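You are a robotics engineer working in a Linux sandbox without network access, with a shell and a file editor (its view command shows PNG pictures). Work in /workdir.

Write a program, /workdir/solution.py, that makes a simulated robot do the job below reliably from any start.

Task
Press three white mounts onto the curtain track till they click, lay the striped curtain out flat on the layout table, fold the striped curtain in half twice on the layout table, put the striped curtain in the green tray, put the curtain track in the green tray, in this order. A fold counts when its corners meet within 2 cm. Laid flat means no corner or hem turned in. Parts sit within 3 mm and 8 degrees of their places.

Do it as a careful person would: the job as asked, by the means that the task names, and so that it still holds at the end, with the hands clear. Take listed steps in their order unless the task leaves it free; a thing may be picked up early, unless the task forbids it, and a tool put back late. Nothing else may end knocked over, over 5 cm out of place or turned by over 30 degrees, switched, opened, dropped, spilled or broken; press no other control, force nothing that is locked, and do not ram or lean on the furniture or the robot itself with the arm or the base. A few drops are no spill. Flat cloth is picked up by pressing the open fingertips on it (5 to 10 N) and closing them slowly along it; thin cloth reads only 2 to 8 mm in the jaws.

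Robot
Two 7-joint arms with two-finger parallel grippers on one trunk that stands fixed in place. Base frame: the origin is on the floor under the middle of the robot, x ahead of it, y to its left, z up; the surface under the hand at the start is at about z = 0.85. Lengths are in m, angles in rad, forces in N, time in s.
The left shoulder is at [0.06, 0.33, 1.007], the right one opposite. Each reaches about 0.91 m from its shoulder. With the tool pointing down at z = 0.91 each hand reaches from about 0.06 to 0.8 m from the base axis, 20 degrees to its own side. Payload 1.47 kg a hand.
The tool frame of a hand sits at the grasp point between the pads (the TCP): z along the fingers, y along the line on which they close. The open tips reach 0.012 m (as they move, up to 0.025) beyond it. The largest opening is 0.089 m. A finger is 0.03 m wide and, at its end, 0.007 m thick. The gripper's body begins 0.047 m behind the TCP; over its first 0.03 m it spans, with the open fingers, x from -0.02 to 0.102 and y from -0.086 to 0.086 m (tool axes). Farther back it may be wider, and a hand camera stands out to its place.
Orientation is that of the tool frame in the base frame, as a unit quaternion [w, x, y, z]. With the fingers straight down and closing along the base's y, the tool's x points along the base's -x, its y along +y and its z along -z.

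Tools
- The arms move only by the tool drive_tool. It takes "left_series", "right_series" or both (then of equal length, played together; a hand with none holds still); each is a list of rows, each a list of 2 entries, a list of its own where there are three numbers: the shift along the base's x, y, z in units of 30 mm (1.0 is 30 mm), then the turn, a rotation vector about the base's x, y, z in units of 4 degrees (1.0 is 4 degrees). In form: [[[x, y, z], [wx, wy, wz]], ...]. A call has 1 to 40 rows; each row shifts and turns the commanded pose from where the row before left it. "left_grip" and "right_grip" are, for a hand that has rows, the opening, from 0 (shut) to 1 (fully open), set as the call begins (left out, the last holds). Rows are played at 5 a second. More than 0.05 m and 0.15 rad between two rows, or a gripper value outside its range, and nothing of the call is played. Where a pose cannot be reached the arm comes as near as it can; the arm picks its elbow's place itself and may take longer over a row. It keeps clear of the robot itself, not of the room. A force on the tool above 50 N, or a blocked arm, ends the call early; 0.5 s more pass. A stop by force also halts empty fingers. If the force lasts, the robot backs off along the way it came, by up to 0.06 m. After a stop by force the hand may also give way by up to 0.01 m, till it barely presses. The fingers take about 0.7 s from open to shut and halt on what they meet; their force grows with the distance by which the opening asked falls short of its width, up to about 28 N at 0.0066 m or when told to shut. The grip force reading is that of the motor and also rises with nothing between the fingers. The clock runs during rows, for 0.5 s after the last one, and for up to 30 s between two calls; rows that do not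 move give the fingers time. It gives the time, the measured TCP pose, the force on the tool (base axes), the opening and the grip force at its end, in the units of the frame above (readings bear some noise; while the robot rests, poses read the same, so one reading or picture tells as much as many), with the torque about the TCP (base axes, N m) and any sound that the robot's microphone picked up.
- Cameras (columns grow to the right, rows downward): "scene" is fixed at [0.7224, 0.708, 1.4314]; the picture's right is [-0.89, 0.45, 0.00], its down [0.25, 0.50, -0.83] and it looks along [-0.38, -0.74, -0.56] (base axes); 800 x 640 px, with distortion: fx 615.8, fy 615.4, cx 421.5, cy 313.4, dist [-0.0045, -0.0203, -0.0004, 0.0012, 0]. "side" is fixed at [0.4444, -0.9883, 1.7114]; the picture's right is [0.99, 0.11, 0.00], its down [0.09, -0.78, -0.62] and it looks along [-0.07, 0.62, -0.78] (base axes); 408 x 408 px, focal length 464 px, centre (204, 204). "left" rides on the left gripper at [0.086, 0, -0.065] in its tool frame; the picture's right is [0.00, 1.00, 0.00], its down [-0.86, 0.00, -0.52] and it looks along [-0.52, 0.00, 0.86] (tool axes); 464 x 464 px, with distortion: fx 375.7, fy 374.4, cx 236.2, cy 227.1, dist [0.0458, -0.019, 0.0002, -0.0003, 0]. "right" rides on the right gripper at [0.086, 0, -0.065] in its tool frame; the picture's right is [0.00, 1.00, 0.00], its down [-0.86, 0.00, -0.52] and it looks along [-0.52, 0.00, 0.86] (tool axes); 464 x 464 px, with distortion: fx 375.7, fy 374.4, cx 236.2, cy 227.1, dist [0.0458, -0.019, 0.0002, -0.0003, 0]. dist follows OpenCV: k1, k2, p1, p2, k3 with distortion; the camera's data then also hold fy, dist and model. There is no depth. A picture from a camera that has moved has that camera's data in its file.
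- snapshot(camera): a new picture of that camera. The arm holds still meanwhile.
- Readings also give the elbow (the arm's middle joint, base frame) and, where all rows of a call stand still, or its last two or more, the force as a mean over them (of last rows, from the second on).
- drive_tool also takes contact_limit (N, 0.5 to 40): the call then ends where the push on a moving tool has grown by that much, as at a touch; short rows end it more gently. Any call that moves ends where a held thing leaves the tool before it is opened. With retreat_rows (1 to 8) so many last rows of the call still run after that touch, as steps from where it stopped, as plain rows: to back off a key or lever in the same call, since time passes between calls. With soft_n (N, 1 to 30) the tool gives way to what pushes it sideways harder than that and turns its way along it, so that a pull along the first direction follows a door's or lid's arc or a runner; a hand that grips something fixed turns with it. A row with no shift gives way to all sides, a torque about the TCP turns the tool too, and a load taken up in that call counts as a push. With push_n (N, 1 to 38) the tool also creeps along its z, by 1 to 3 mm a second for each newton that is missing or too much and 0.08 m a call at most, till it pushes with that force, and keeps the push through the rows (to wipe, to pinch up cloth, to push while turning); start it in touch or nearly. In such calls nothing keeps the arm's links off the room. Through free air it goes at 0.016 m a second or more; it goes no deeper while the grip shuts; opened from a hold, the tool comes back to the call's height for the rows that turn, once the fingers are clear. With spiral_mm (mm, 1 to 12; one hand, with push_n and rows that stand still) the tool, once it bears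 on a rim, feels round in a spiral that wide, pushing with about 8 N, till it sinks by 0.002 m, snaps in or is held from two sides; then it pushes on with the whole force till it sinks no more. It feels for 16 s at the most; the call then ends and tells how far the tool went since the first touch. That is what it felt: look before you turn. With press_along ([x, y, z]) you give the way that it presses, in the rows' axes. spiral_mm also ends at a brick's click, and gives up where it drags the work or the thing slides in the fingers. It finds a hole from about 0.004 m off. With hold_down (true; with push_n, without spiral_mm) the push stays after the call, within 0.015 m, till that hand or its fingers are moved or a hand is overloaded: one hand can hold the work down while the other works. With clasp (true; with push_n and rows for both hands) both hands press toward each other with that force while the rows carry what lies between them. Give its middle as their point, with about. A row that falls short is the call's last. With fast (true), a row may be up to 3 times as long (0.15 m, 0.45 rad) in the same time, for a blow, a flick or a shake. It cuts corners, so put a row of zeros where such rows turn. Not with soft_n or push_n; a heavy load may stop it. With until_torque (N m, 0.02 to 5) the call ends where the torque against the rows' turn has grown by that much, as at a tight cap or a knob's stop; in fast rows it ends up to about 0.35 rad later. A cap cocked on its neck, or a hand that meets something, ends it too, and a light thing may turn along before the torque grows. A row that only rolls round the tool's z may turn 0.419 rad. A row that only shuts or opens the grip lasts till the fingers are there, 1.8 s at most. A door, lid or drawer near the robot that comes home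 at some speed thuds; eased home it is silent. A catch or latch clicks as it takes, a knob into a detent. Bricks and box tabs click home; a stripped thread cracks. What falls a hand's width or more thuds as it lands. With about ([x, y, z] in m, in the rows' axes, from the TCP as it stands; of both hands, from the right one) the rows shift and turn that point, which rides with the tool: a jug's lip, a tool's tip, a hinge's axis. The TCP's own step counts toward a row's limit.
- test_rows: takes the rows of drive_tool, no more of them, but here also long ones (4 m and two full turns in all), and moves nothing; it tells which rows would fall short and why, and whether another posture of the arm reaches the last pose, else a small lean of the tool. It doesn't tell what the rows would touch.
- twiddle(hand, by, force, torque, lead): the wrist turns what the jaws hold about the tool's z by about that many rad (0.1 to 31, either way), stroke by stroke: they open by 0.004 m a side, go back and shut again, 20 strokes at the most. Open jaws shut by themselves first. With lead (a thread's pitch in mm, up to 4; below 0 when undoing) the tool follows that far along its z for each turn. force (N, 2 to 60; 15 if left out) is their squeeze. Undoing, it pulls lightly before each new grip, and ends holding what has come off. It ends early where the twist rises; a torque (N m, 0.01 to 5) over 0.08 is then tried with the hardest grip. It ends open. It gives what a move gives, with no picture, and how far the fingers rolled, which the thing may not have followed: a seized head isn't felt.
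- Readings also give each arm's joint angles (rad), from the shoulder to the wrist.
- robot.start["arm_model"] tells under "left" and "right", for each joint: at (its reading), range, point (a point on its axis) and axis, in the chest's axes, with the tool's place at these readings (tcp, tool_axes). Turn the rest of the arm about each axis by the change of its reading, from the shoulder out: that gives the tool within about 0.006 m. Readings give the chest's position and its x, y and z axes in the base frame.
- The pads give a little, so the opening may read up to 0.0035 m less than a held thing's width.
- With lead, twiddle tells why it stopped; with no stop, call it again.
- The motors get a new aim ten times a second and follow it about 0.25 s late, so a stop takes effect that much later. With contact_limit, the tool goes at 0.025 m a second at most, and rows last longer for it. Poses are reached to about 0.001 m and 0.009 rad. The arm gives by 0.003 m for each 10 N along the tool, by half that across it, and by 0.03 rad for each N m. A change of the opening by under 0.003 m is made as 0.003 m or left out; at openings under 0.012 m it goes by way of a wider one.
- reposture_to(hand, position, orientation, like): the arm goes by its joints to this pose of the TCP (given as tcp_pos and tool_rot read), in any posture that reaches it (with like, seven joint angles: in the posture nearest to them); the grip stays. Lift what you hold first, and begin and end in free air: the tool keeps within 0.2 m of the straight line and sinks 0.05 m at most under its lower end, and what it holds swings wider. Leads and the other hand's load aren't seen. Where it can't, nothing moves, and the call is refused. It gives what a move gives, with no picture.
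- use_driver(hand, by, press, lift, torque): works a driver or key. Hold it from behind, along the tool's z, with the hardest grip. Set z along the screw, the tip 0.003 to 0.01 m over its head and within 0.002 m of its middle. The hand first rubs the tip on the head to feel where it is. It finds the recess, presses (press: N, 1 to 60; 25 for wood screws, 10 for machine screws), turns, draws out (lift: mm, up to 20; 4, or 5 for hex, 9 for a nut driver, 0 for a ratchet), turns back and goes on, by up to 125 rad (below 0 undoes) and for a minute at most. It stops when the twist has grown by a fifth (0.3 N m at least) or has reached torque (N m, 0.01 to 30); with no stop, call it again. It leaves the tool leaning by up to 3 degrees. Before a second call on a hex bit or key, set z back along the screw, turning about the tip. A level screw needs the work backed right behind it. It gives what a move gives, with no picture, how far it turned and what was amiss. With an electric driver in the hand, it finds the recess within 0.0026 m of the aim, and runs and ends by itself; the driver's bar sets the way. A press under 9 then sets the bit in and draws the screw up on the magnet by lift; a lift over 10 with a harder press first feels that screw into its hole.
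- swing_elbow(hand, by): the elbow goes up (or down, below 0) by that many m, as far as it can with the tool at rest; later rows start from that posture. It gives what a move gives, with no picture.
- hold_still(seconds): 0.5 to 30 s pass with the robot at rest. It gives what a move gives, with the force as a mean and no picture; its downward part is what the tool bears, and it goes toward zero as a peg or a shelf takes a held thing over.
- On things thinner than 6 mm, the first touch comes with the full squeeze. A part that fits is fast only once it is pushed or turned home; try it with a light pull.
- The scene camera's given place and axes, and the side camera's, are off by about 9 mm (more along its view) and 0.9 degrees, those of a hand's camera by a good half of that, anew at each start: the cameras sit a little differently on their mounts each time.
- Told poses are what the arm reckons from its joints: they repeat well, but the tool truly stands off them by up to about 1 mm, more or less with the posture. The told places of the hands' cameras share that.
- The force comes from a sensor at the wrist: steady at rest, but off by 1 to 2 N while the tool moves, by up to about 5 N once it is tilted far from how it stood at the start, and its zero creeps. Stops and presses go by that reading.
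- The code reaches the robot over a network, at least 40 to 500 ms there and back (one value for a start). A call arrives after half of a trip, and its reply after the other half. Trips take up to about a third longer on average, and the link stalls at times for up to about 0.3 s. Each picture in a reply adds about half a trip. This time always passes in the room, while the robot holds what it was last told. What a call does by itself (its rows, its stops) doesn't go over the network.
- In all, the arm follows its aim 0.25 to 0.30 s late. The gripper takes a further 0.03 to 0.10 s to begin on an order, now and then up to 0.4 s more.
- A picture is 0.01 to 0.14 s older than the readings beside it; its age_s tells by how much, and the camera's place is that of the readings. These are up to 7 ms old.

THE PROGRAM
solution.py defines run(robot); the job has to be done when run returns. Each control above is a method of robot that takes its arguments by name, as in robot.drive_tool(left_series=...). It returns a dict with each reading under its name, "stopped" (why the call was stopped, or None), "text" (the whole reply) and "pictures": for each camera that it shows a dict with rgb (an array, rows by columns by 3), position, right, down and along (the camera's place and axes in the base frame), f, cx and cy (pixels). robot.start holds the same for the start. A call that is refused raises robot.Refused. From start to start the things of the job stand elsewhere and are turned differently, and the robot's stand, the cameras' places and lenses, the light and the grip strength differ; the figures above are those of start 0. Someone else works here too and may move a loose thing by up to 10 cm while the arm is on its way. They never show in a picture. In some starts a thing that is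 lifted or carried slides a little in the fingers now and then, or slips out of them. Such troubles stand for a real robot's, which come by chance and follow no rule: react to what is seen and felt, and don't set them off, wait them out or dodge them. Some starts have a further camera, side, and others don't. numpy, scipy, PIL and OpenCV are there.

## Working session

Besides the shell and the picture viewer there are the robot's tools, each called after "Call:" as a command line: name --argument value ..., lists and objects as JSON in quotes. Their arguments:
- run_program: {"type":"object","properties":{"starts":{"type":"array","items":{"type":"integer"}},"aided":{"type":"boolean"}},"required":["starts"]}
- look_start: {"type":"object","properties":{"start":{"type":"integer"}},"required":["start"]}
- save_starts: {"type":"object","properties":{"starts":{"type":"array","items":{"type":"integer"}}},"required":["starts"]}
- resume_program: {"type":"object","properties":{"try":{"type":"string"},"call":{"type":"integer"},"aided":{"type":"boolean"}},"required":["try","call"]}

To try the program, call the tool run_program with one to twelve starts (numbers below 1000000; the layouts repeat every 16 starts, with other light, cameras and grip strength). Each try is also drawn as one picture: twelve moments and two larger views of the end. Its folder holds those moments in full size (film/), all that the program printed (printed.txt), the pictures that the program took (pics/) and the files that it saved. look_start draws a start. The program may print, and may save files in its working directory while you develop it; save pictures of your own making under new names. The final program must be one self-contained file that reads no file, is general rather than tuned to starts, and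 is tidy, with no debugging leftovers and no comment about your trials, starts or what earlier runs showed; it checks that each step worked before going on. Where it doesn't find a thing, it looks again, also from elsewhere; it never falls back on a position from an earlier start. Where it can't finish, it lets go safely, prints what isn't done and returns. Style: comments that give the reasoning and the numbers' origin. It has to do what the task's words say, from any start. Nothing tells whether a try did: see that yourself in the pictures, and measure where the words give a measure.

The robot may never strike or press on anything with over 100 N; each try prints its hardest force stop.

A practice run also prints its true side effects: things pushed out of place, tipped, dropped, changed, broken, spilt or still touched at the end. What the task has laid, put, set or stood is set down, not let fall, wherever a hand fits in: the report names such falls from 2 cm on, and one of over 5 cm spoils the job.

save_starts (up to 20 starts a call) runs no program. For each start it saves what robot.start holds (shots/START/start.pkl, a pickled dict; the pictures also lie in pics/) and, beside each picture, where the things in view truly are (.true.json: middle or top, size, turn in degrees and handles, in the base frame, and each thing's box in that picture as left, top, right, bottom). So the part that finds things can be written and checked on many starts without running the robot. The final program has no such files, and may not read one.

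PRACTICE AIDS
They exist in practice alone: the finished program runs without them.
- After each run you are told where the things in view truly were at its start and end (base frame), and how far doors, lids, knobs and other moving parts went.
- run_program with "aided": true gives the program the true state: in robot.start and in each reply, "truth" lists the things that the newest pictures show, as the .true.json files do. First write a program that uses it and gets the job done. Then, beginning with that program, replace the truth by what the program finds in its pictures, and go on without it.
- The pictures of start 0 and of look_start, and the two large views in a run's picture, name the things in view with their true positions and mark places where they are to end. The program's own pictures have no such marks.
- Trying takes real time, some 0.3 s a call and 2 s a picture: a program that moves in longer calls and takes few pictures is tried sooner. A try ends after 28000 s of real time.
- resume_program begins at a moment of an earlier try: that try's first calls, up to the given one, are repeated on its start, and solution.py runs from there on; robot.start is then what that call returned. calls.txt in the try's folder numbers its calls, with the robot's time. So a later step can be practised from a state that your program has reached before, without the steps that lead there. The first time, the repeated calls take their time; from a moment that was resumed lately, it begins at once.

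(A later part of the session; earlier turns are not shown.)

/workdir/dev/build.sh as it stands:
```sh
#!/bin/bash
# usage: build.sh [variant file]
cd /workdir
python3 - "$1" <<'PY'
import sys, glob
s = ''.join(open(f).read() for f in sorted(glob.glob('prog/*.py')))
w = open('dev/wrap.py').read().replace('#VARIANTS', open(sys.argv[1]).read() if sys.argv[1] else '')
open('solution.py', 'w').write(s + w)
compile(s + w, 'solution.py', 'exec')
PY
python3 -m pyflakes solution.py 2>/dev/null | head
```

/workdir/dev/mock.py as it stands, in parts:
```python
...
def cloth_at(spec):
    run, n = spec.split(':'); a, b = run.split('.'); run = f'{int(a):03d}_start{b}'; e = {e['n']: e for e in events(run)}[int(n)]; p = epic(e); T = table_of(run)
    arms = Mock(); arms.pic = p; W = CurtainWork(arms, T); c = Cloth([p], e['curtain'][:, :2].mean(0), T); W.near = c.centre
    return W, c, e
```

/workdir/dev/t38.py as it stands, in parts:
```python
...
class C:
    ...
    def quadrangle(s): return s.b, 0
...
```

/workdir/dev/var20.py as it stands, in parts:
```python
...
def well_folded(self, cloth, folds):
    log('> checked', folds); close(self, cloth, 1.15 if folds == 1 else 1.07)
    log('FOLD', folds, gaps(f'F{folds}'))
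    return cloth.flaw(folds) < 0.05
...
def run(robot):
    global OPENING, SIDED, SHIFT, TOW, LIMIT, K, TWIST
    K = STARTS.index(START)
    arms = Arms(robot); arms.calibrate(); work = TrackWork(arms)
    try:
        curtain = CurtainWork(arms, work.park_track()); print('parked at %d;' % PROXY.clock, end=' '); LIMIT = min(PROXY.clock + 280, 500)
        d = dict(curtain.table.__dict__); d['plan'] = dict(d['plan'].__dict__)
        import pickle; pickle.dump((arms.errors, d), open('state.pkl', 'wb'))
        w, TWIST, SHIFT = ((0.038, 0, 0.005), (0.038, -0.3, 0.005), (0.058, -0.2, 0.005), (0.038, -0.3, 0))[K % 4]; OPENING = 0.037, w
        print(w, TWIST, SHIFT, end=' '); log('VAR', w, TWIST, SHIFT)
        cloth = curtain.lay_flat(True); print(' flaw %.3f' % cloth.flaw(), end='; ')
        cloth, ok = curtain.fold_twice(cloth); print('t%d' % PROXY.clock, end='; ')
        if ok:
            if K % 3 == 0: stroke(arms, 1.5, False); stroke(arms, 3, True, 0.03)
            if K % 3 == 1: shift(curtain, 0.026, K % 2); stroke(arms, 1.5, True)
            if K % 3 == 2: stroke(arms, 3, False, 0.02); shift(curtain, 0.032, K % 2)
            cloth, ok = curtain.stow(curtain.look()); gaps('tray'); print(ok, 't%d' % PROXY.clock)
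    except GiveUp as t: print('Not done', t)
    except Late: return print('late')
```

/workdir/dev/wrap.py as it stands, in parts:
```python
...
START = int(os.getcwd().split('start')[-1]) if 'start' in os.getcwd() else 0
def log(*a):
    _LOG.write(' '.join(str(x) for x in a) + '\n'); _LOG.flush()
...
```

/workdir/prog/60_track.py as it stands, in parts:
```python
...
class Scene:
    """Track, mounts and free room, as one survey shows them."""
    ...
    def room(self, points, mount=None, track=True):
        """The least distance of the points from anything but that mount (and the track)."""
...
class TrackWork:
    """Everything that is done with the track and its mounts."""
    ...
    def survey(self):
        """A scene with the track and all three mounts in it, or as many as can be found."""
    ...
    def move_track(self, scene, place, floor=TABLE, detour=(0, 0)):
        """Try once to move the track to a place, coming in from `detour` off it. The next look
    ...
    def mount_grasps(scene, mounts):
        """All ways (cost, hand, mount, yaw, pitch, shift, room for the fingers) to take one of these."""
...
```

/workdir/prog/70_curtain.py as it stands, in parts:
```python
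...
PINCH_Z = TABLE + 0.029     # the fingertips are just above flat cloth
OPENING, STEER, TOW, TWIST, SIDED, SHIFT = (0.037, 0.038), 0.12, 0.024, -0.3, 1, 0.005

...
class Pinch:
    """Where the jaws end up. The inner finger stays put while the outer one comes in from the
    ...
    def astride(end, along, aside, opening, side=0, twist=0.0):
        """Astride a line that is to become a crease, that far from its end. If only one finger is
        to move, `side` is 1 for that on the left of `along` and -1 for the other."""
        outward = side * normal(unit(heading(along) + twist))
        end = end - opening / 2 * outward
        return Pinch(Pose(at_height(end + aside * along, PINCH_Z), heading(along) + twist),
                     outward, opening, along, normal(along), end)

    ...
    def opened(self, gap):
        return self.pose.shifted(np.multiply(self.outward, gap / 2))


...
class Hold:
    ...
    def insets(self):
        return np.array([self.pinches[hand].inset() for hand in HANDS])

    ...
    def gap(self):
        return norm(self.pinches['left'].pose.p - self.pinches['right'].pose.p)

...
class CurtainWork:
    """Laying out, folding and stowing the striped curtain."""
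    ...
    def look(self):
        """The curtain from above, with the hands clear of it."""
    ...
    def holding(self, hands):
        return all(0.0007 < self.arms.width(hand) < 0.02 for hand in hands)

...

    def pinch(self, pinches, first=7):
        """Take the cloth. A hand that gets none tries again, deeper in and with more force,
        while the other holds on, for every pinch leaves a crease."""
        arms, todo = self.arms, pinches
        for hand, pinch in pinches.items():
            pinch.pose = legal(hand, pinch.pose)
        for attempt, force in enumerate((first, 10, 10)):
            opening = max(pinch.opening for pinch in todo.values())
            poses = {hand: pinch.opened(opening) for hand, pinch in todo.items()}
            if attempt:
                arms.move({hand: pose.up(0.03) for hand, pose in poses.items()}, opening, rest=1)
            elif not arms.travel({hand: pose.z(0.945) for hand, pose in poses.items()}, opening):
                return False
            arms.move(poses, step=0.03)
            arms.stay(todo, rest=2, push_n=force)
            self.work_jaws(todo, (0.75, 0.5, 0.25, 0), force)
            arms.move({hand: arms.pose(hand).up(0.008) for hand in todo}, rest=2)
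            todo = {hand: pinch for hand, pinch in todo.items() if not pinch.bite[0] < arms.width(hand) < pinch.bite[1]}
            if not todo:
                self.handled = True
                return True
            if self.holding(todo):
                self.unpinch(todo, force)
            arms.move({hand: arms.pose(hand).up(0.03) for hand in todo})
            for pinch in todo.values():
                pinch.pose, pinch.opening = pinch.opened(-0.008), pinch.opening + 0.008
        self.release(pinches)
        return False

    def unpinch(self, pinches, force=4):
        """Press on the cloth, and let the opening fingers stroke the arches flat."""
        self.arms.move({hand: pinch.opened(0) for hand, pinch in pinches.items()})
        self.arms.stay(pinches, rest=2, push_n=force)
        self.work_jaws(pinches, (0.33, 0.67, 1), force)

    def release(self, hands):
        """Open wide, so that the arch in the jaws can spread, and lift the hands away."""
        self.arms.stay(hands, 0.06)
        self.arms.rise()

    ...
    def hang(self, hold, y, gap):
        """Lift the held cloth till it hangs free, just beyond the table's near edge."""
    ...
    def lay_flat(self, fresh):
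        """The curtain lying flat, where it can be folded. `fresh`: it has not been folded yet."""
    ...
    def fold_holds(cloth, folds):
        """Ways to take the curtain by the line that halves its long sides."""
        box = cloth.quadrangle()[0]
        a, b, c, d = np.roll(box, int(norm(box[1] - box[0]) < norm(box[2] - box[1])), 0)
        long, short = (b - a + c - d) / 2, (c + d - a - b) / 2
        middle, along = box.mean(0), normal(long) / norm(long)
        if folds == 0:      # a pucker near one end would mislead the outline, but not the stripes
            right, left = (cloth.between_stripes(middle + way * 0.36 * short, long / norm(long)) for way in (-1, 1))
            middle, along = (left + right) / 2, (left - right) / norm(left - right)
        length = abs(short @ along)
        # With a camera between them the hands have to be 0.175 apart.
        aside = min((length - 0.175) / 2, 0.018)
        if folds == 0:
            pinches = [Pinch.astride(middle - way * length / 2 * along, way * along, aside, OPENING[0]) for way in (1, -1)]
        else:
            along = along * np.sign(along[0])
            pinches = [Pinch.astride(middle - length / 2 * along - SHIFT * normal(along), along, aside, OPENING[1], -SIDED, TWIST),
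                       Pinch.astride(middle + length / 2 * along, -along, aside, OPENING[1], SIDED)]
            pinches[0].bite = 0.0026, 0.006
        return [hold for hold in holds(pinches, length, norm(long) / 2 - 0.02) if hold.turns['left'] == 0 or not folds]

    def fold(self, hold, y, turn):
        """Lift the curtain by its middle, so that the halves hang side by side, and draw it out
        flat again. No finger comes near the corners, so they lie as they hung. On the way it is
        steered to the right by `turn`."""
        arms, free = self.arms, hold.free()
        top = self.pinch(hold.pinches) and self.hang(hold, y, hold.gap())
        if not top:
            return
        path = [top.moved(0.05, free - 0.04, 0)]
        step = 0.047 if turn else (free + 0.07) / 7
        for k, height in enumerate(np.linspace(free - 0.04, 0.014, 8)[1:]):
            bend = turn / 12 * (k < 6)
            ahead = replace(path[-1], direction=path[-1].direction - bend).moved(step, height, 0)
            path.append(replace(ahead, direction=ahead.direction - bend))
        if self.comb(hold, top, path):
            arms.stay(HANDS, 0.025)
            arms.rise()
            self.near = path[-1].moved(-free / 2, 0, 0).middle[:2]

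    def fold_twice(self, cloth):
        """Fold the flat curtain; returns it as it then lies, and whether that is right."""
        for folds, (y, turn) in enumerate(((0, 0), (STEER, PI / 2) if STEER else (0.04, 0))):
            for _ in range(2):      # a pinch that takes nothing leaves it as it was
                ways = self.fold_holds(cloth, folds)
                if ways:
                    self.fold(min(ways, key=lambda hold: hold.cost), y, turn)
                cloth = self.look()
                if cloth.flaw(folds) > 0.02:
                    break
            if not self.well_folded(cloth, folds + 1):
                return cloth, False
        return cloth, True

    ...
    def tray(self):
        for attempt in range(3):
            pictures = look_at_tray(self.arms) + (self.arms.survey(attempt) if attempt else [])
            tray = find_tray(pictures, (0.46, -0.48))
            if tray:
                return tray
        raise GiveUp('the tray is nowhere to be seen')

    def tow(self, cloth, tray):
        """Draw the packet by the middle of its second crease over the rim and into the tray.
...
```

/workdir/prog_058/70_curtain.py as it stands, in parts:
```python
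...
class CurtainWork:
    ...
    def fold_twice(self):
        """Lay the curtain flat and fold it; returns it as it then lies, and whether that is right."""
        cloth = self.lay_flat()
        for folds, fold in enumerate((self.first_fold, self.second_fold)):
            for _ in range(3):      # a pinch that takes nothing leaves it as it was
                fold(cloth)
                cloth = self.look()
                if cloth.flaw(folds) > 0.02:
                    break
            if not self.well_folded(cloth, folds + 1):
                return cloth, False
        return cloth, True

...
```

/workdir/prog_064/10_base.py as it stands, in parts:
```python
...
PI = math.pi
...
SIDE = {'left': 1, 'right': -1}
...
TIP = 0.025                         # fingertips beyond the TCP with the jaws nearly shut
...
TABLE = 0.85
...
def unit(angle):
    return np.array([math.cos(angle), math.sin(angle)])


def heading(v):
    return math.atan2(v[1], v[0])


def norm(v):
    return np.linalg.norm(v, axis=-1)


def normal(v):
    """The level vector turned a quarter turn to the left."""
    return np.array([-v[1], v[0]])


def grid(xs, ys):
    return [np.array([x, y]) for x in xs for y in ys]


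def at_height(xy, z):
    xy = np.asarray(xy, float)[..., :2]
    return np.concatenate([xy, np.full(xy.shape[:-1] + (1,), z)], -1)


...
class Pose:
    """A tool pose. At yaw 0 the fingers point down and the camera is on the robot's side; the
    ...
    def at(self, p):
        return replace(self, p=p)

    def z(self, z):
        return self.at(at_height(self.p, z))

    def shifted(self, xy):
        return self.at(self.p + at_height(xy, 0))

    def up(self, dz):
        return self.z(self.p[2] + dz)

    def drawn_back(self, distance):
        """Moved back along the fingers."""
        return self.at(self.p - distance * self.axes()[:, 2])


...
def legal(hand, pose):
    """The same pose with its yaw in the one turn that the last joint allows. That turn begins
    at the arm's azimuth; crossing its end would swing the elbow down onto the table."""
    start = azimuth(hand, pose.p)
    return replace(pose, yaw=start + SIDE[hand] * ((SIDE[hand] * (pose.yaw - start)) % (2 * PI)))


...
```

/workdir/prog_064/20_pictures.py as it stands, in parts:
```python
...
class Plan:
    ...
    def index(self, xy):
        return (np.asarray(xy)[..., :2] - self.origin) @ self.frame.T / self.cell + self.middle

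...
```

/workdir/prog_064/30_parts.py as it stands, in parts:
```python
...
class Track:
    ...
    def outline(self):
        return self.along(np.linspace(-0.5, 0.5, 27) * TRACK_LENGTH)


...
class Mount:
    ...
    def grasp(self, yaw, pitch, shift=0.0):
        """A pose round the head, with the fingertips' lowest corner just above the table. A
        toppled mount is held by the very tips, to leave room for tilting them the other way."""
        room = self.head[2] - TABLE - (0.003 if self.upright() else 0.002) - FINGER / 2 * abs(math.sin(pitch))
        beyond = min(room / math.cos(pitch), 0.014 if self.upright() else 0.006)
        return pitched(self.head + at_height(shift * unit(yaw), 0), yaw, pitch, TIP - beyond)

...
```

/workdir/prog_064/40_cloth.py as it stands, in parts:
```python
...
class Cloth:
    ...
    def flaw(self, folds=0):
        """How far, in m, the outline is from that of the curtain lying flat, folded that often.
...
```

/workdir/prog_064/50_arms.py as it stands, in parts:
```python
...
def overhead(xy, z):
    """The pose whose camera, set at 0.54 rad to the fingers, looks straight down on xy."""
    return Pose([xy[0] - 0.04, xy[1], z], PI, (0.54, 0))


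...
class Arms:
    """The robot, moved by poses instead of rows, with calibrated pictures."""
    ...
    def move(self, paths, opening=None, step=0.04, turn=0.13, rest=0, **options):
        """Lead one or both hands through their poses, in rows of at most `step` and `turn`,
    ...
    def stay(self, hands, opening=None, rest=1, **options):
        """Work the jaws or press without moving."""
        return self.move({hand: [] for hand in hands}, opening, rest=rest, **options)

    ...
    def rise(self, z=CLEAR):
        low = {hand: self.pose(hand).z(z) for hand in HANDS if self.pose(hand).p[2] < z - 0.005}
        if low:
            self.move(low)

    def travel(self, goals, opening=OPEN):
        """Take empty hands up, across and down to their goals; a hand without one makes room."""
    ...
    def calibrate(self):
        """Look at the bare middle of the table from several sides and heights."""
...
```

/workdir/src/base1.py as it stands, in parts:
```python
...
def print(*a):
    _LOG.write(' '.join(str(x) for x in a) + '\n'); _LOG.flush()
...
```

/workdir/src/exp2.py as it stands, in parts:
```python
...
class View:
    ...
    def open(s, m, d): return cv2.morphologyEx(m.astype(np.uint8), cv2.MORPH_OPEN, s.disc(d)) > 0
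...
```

```bash
cd /workdir/runs; grep -n "NUDGE" 066_start26/log.txt | head -3; n=$(grep -n "NUDGE stroke" 066_start26/log.txt | head -1 | cut -d: -f1); sed -n "$((n-24)),$((n))p" 066_start26/log.txt | grep -v "^   J\|^   T track\|^   T mount" | cut -c1-250;  n=$(grep -n "NUDGE stroke 3" 066_start18/log.txt | head -1 | cut -d: -f1); sed -n "$((n-28)),$((n))p" 066_start18/log.txt | grep -v "^   J\|^   T track\|^   T mount" | cut -c1-290
```

```text
979:NUDGE stroke 3 False [[1, 5], [2, 7], [0, 6], [0, 6]]
1012:NUDGE pinched 0.032 w0.0 [[0, 0], [0, 0], [0, 0], [0, 0]]
1017:NUDGE moved [[0, 0], [0, 0], [0, 0], [0, 0]]
[229 repos  {'hand': 'right'} t=432 real 5]   | l [0.3306, 0.4506, 1.0994] F[0.1, -0.4, -0.2] w0.0 gf22.6 | r [0.3715, -0.0036, 1.0044] F[-0.3, 0.7, 0.2] w0.0 gf19.7
   T curtain [[0.348, 0.055, 0.852], [0.342, 0.041, 0.851], [0.326, 0.019, 0.851], [0.334, 0.025, 0.853]] top 0.876 open 0.26
[230 drive r3 {} t=433 real 3]   | l [0.3306, 0.4506, 1.0994] F[0.0, -0.4, -0.1] w0.0 gf22.6 | r [0.3727, -0.0043, 0.9305] F[0.3, 0.5, 0.1] w0.0 gf19.7
   T curtain [[0.348, 0.055, 0.852], [0.342, 0.041, 0.851], [0.326, 0.019, 0.851], [0.334, 0.025, 0.853]] top 0.876 open 0.26
[231 drive r2 {} t=434 real 3]   | l [0.3307, 0.4506, 1.0994] F[0.2, -0.4, -0.1] w0.0 gf23.0 | r [0.3722, -0.0041, 0.885] F[0.1, 1.0, 0.0] w0.0 gf20.3
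   T curtain [[0.348, 0.055, 0.852], [0.342, 0.041, 0.851], [0.326, 0.019, 0.851], [0.334, 0.025, 0.853]] top 0.876 open 0.26
[232 drive r2 {'push_n': 3} t=436 real 6]   | l [0.3306, 0.4506, 1.0994] F[0.1, -0.5, -0.1] w0.0 gf22.6 | r [0.3715, -0.004, 0.8825] F[0.4, 1.1, -0.2] w0.0 gf20.2
   T curtain [[0.348, 0.055, 0.852], [0.342, 0.042, 0.851], [0.326, 0.019, 0.851], [0.334, 0.025, 0.853]] top 0.877 open 0.26
[233 drive r4 {'push_n': 3} t=438 real 11]   | l [0.3306, 0.4505, 1.0994] F[0.1, -0.6, -0.1] w0.0 gf22.3 | r [0.3719, 0.0166, 0.8777] F[0.2, 0.1, 1.0] w0.0 gf20.1
   T curtain [[0.349, 0.06, 0.852], [0.343, 0.049, 0.851], [0.326, 0.025, 0.851], [0.334, 0.031, 0.852]] top 0.876 open 0.26
[234 drive r2 {} t=439 real 7]   | l [0.3306, 0.4505, 1.0994] F[0.1, -0.7, -0.1] w0.0 gf23.0 | r [0.3719, 0.0156, 0.9202] F[0.5, 0.5, -0.4] w0.0 gf20.3
   T curtain [[0.349, 0.06, 0.852], [0.344, 0.048, 0.851], [0.326, 0.025, 0.851], [0.334, 0.031, 0.853]] top 0.876 open 0.26
NUDGE stroke 3 False [[1, 5], [2, 7], [0, 6], [0, 6]]
[202 drive r2 l2 {} t=332 real 2]   | l [0.4172, -0.0308, 0.9291] F[-0.5, 0.1, 0.1] w0.0 gf22.5 | r [0.2663, -0.0352, 0.9299] F[0.1, 0.0, 0.3] w0.0 gf22.6
   T curtain [[0.244, 0.035, 0.852], [0.237, 0.02, 0.852], [0.235, 0.016, 0.851], [0.239, 0.023, 0.851]] top 0.872 open 0.26
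[203 drive l2 {} t=333 real 3]   | l [0.417, -0.0295, 0.8831] F[-0.2, -0.3, 0.4] w0.0 gf22.3 | r [0.2664, -0.0352, 0.9299] F[0.2, 0.0, 0.2] w0.0 gf22.7
   T curtain [[0.244, 0.035, 0.852], [0.237, 0.02, 0.852], [0.235, 0.016, 0.851], [0.239, 0.023, 0.851]] top 0.872 open 0.26
[204 drive l2 {'push_n': 6, 'hold_down': True} t=334 real 7]   | l [0.4169, -0.0297, 0.8781] F[-0.4, 0.0, 0.4] w0.0 gf22.7 | r [0.2664, -0.0352, 0.9299] F[0.2, 0.0, 0.2] w0.0 gf23.1
   T curtain [[0.244, 0.035, 0.852], [0.237, 0.02, 0.852], [0.235, 0.016, 0.851], [0.239, 0.023, 0.851]] top 0.872 open 0.26
[205 drive r2 {} t=336 real 5]   | l [0.4179, -0.0304, 0.877] F[-1.4, 0.9, 5.9] w0.0 gf22.5 | r [0.2671, -0.0355, 0.885] F[-0.2, 0.0, 0.0] w0.0 gf22.2
   T curtain [[0.245, 0.035, 0.852], [0.238, 0.021, 0.852], [0.235, 0.016, 0.851], [0.239, 0.023, 0.851]] top 0.872 open 0.26
[206 drive r2 {'push_n': 3} t=337 real 5]   | l [0.4177, -0.0303, 0.877] F[-1.0, 0.2, 5.0] w0.0 gf22.3 | r [0.2671, -0.0354, 0.8826] F[0.1, -0.2, 0.2] w0.0 gf23.0
   T curtain [[0.245, 0.035, 0.852], [0.238, 0.021, 0.852], [0.235, 0.016, 0.851], [0.239, 0.023, 0.851]] top 0.872 open 0.26
[207 drive r4 {'push_n': 3} t=340 real 16]   | l [0.4179, -0.0304, 0.877] F[-1.0, 0.1, 5.5] w0.0 gf22.9 | r [0.2671, -0.0182, 0.8784] F[-0.2, 0.0, 0.2] w0.0 gf22.9
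   T curtain [[0.245, 0.035, 0.852], [0.238, 0.021, 0.852], [0.235, 0.016, 0.851], [0.239, 0.024, 0.851]] top 0.872 open 0.26
[208 drive l2 r2 {} t=341 real 7]   | l [0.4169, -0.0291, 0.9163] F[-0.2, 0.1, -0.1] w0.0 gf22.6 | r [0.2671, -0.0187, 0.9201] F[0.0, -0.1, -0.2] w0.0 gf22.9
   T curtain [[0.245, 0.035, 0.852], [0.238, 0.021, 0.852], [0.235, 0.016, 0.851], [0.239, 0.024, 0.851]] top 0.872 open 0.26
NUDGE stroke 3 True [[1, 0], [1, 1], [0, 0], [0, 1]]
```

```bash
cd /workdir; cp -r prog prog_066; python3 - <<'EOF'
import re
f='prog/70_curtain.py'; s=open(f).read()
s=s.replace("OPENING, STEER, TOW, TWIST, SIDED, SHIFT = (0.037, 0.038), 0.12, 0.024, -0.3, 1, 0.005","OPENING, STEER, TOW, TWIST, SIDED, SHIFT = (0.037, 0.058), 0.12, 0.024, (-0.2, 0), 1, 0.0")
s=s.replace("OPENING[1], -SIDED, TWIST),","OPENING[1], -SIDED, TWIST[0]),").replace("-along, aside, OPENING[1], SIDED)]","-along, aside, OPENING[1], SIDED, TWIST[1])]")
s=s.replace("""    def pinch(self, pinches, first=7):
        \"\"\"Take the cloth. A hand that gets none tries again, deeper in and with more force,
        while the other holds on, for every pinch leaves a crease.\"\"\"""","""    def pinch(self, pinches, forces=(7, 10, 10)):
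        \"\"\"Take the cloth. A hand that gets none tries again, wider and with the next force,
        while the other holds on, for every pinch leaves a crease.\"\"\"""")
s=s.replace("enumerate((first, 10, 10))","enumerate(forces)")
s=s.replace("""            if self.holding(todo):
                self.unpinch(todo, force)
""","""            if attempt + 1 == len(forces):
                break
            if self.holding(todo):
                self.unpinch(todo, force)
""")
s=s.replace("""                pinch.pose, pinch.opening = pinch.opened(-0.008), pinch.opening + 0.008
        self.release(pinches)
        return False""","""                pinch.pose, pinch.opening = pinch.opened(-0.008), pinch.opening + 0.008
        self.unpinch(pinches, force)
        arms.rise()
        return False""")
s=s.replace("top = self.pinch(hold.pinches) and self.hang(hold, y, hold.gap())","top = self.pinch(hold.pinches, (7,)) and self.hang(hold, y, hold.gap())")
s=s.replace("for _ in range(2):      # a pinch that takes nothing leaves it as it was","for _ in range(3):      # a pinch that takes nothing leaves it as it was")
s=s.replace("if cloth.flaw(folds) > 0.02:\n                    break","if cloth.flaw(folds) > 0.04:\n                    break")
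open(f,'w').write(s)
EOF
cat > dev/common.py <<'EOF'
class Late(Exception): pass
def close(self, cloth, z):
    self.arms.travel({'left': overhead((cloth.centre[0] - 0.03, cloth.centre[1]), z)}); self.arms.look('left')
def cs():
    return np.array([t for t in PROXY.truth if t['name'] == 'striped curtain'][0]['own_corners'])
def gaps(name):
    if not PROXY.truth: return
    c = cs(); g = [int(1000 * norm(c[i] - c[j])) for i in range(4) for j in range(i) if norm(c[i] - c[j]) < 0.12]
    d = str(((c[1:] - c[0])[:, :2] * 1000).round().astype(int).tolist()).replace(' ', '')
    print(f'{name} {max(g) if len(g) == 6 else g}', d if len(g) == 6 else '', end='; '); log('GAPS', name, g, d); return g
_call = Arms.call
def call(self, *a, **k):
    if PROXY.clock > LIMIT: raise Late()
    return _call(self, *a, **k)
Arms.call = call
LIMIT = 300
for _n in ('drag', 'lay', 'shake_out', 'unpinch'):
    def _d(fn, n=_n):
        def g(*a, **k): print(n[0], end=''); return fn(*a, **k)
        return g
    setattr(CurtainWork, _n, _d(getattr(CurtainWork, _n)))
def quick_clear(arms, work):
    scene = work.survey(); edge = scene.table.edge
    for m in list(scene.loose):
        if m.head[0] < edge + 0.53 and abs(m.head[1]) < 0.3:
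            ways = sorted(work.mount_grasps(scene, [m]), key=lambda w: w[0])
            if not ways: continue
            _, hand, _, yaw, pitch, shift, _ = ways[0]; g = legal(hand, m.grasp(yaw, pitch, shift))
            arms.travel({hand: g.drawn_back(0.06)}, 0.06); arms.move({hand: g}); arms.stay([hand], 0, rest=2)
            arms.move({hand: [g.z(0.97), legal(hand, g.at([edge - 0.06, 0.1 * SIDE[hand], 0.97]))]}, step=0.07, turn=0.28, fast=True); arms.stay([hand], 0.06)
            scene.loose.remove(m)
    for _ in range(3):
        o = scene.track.outline()
        if (o[:, 1] < -0.23).all() or (o[:, 0] > edge + 0.53).all(): break
        places = [Track(xy, angle) for xy in grid(np.arange(0.5, 0.75, 0.01), (-0.41,)) for angle in (PI / 2 - 0.2, PI / 2, PI / 2 + 0.2)]
        place = max(places, key=lambda place: min(scene.room(place.outline(), track=False), 0.06) - 0.01 * place.centre[0])
        work.move_track(scene, place, detour=(-0.045, 0.28))
        scene = Scene(arms.survey(), work.first)
    return scene.table
EOF
cat dev/common.py > dev/var21.py; cat >> dev/var21.py <<'EOF'
def well_folded(self, cloth, folds):
    log('> checked', folds); close(self, cloth, 1.15 if folds == 1 else 1.07); gaps(f'F{folds}')
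    return cloth.flaw(folds) < 0.05
CurtainWork.well_folded = well_folded
def stroke(arms, cloth):
    box = cloth.quadrangle()[0]; c = cs()[:, :2]
    x, y = c[1][0] + 0.045, box[:, 1].min()
    pose = legal('right', Pose([x, y + 0.02, 0.93], 0)); arms.travel({'right': pose}, 0)
    for h in (0.009, 0.006, 0.004):
        p = pose.z(TABLE + TIP + h)
        arms.move({'right': [p, p.shifted((0, 0.035)), p.shifted((0, 0.035)).up(0.025), p.up(0.025)]}, step=0.012); gaps(f's{h}')
STARTS = list(range(32, 44))
def run(robot):
    global OPENING, SIDED, SHIFT, TOW, LIMIT, K, TWIST
    K = STARTS.index(START)
    arms = Arms(robot); arms.calibrate(); work = TrackWork(arms); LIMIT = 160
    try:
        curtain = CurtainWork(arms, quick_clear(arms, work)); print('t%d;' % PROXY.clock, end=' '); LIMIT = PROXY.clock + 215
        d = dict(curtain.table.__dict__); d['plan'] = dict(d['plan'].__dict__)
        import pickle; pickle.dump((arms.errors, d), open('state.pkl', 'wb'))
        w, TWIST, SIDED = ((0.058, (-0.2, 0), 1), (0.05, (-0.2, 0.2), 1), (0.068, (-0.2, 0.2), 1), (0.058, (-0.25, 0.25), 0))[K % 4]; OPENING = 0.037, w
        TOW = (0.024, 0.034, 0.044)[K % 3]
        print(w, TWIST, SIDED, TOW, end=' '); log('VAR', w, TWIST, SIDED)
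        cloth = curtain.lay_flat(True); print(' flaw %.3f' % cloth.flaw(), end='; ')
        cloth, ok = curtain.fold_twice(cloth); print('t%d' % PROXY.clock, end='; ')
        if ok:
            if K // 4 != 1: stroke(arms, cloth); cloth = curtain.look()
            curtain.tow(cloth, curtain.tray()); gaps('tray'); cloth = curtain.look(); print('t%d' % PROXY.clock)
    except GiveUp as t: print('Not done', t)
    except Late: return print('late')
EOF
dev/build.sh dev/var21.py; cat dev/t38.py | head -30
```

```text
from mock import *
W, c, e = cloth_at('60.7:182'); W.arms.call = lambda *a, **k: None
print(e['curtain'][:, :2].tolist(), W.table.edge)
ways = W.fold_holds(c, 0); print([(h.cost, h.turns, h.insets().round(3).tolist()) for h in ways]); W.fold(min(ways, key=lambda h: h.cost), 0, 0)
class C:
    def __init__(s, b): s.b = np.array(b)
    def quadrangle(s): return s.b, 0
e0 = W.table.edge
ways = W.fold_holds(C([[e0+0.07, -0.163], [e0+0.275, -0.163], [e0+0.275, 0.163], [e0+0.07, 0.163]]), 1); print([(h.cost, h.turns, h.insets().round(3).tolist()) for h in ways]); W.fold(min(ways, key=lambda h: h.cost), 0.17, PI/2)
print(W.near)
```

```bash
cd /workdir/dev; cat mock.py | head -50; cat t41.py
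```

```text
from t21 import *
class Mock(Arms):
    def __init__(s): s.P = {h: legal(h, PARK[h]) for h in HANDS}; s.w = dict.fromkeys(HANDS, OPEN); s.pics = []; s.say = True
    def pose(s, h): return s.P[h]
    def width(s, h): return max(s.w[h], 0.002)
    def unwind(s, *a): pass
    def look(s, h): return s.pics.pop(0) if s.pics else s.pic
    def move(s, paths, opening=None, **k):
        n = max(len(p) if isinstance(p, list) else 1 for p in paths.values())
        for i in range(n):
            t = ''
            for h, p in paths.items():
                p = p[i] if isinstance(p, list) else p; s.P[h] = p
                t += f' {h[0]} {(p.p * 1000).round().astype(int).tolist()} yaw {p.yaw:.2f} room {yaw_room(h, p):.2f} {reach_room(h, p):.3f}' + (' ILLEGAL' if abs(legal(h, p).yaw - p.yaw) > 1 else '') + (' lean' if norm(p.lean) else '')
            if s.say: print(t, '' if opening is None else round(opening, 3))
        for h in paths:
            if opening is not None: s.w[h] = opening
def cloth_at(spec):
    run, n = spec.split(':'); a, b = run.split('.'); run = f'{int(a):03d}_start{b}'; e = {e['n']: e for e in events(run)}[int(n)]; p = epic(e); T = table_of(run)
    arms = Mock(); arms.pic = p; W = CurtainWork(arms, T); c = Cloth([p], e['curtain'][:, :2].mean(0), T); W.near = c.centre
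    return W, c, e
from mock import *
for spec in sys.argv[1:]:
    W, c, e = cloth_at(spec); W.arms.call = lambda *a, **k: None; W.handled = True
    print(spec, e['curtain'][:, :2].round(3).tolist(), W.table.edge, [(k.xy.round(3).tolist(), k.clear, k.taped) for k in c.corners()])
    W.shake_out(c, 0)
```

```bash
cd /workdir/dev; cat > t43.py <<'EOF'
from mock import *
import mock, off
W, c, e = cloth_at('60.7:182'); W.arms.call = lambda *a, **k: None
class C:
    def __init__(s, b): s.b = np.array(b)
    def quadrangle(s): return s.b, 0
G = W.fold_holds.__globals__
for e0 in (0.15, 0.25):
  for w, tw, sd in ((0.058, (-0.2, 0), 1), (0.05, (-0.2, 0.2), 1), (0.068, (-0.2, 0.2), 1), (0.058, (-0.25, 0.25), 0)):
    G['OPENING'], G['TWIST'], G['SIDED'] = (0.037, w), tw, sd
    ways = W.fold_holds(C([[e0+0.07, -0.163], [e0+0.275, -0.163], [e0+0.275, 0.163], [e0+0.07, 0.163]]), 1); print([(round(h.cost, 2), h.turns, h.insets().round(3).tolist(), round(h.gap(), 3)) for h in ways])
W.table.edge = e0; W.fold(min(ways, key=lambda h: h.cost), 0.12, PI/2)
EOF
python3 t43.py
```

```text
[(0.31, {'left': 0, 'right': -1}, [[0.015, -0.0], [0.015, 0.0]], np.float64(0.169))]
[(0.31, {'left': 0, 'right': -1}, [[0.015, -0.0], [0.015, 0.0]], np.float64(0.165))]
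[(0.31, {'left': 0, 'right': -1}, [[0.015, -0.0], [0.015, 0.0]], np.float64(0.161))]
[(0.31, {'left': 0, 'right': -1}, [[0.015, -0.0], [0.015, 0.0]], np.float64(0.175))]
[(0.31, {'left': 0, 'right': -1}, [[0.015, -0.0], [0.015, 0.0]], np.float64(0.169))]
[(0.31, {'left': 0, 'right': -1}, [[0.015, -0.0], [0.015, 0.0]], np.float64(0.165))]
[(0.31, {'left': 0, 'right': -1}, [[0.015, -0.0], [0.015, 0.0]], np.float64(0.161))]
[(0.31, {'left': 0, 'right': -1}, [[0.015, -0.0], [0.015, 0.0]], np.float64(0.175))]
 l [366, 360, 1073] yaw 3.19 room 3.09 0.260 r [331, -360, 1073] yaw -3.19 room 3.08 0.279 0.058
 l [438, 180, 1019] yaw 3.29 room 2.61 0.229 r [333, -180, 1019] yaw -3.29 room 2.49 0.299 0.058
 l [510, 0, 965] yaw 3.39 room 2.26 0.125 r [335, 0, 965] yaw -3.39 room 2.02 0.240 0.058
 l [510, 0, 945] yaw 3.39 room 2.26 0.133 r [335, 0, 945] yaw -3.39 room 2.02 0.250 
 l [510, 0, 879] yaw 3.39 room 2.26 0.152 r [335, 0, 879] yaw -3.39 room 2.02 0.276 
 l [510, 0, 879] yaw 3.39 room 2.26 0.152 r [335, 0, 879] yaw -3.39 room 2.02 0.276 0.044
 l [510, 0, 879] yaw 3.39 room 2.26 0.152 r [335, 0, 879] yaw -3.39 room 2.02 0.276 0.029
 l [510, 0, 879] yaw 3.39 room 2.26 0.152 r [335, 0, 879] yaw -3.39 room 2.02 0.276 0.015
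 l [510, 0, 879] yaw 3.39 room 2.26 0.152 r [335, 0, 879] yaw -3.39 room 2.02 0.276 0.0
 l [510, 0, 887] yaw 3.39 room 2.26 0.151 r [335, 0, 887] yaw -3.39 room 2.02 0.273 
 l [510, 0, 879] yaw 3.39 room 2.26 0.152 r [335, 0, 879] yaw -3.39 room 2.02 0.276 
 l [510, 0, 879] yaw 3.39 room 2.26 0.152 r [335, 0, 879] yaw -3.39 room 2.02 0.276 0.019
 l [510, 0, 879] yaw 3.39 room 2.26 0.152 r [335, 0, 879] yaw -3.39 room 2.02 0.276 0.039
 l [510, 0, 879] yaw 3.39 room 2.26 0.152 r [335, 0, 879] yaw -3.39 room 2.02 0.276 0.058
 l [510, 0, 965] yaw 3.39 room 2.26 0.125 r [335, 0, 965] yaw -3.39 room 2.02 0.240 
```

```bash
cd /workdir; python3 - <<'EOF'
f='prog/70_curtain.py'; s=open(f).read()
s=s.replace("""        outward = side * normal(unit(heading(along) + twist))
        end = end - opening / 2 * outward
        return Pinch(Pose(at_height(end + aside * along, PINCH_Z), heading(along) + twist),
                     outward, opening, along, normal(along), end)""","""        end, yaw = end - side * opening / 2 * normal(along), heading(along) + twist
        return Pinch(Pose(at_height(end + aside * along, PINCH_Z), yaw), side * normal(unit(yaw)),
                     opening, along, normal(along), end)""")
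s=s.replace("aside = min((length - 0.175) / 2, 0.018)","aside = min((length - 0.172) / 2, 0.018)")
open(f,'w').write(s)
EOF
dev/build.sh dev/var21.py; cd dev; python3 t43.py | head -4
```

```text
[(0.31, {'left': 0, 'right': -1}, [[0.017, -0.0], [0.017, 0.0]], np.float64(0.172))]
[(0.31, {'left': 0, 'right': -1}, [[0.017, -0.0], [0.017, 0.0]], np.float64(0.172))]
[(0.31, {'left': 0, 'right': -1}, [[0.017, -0.0], [0.017, 0.0]], np.float64(0.172))]
[(0.31, {'left': 0, 'right': -1}, [[0.017, -0.0], [0.017, 0.0]], np.float64(0.172))]
```

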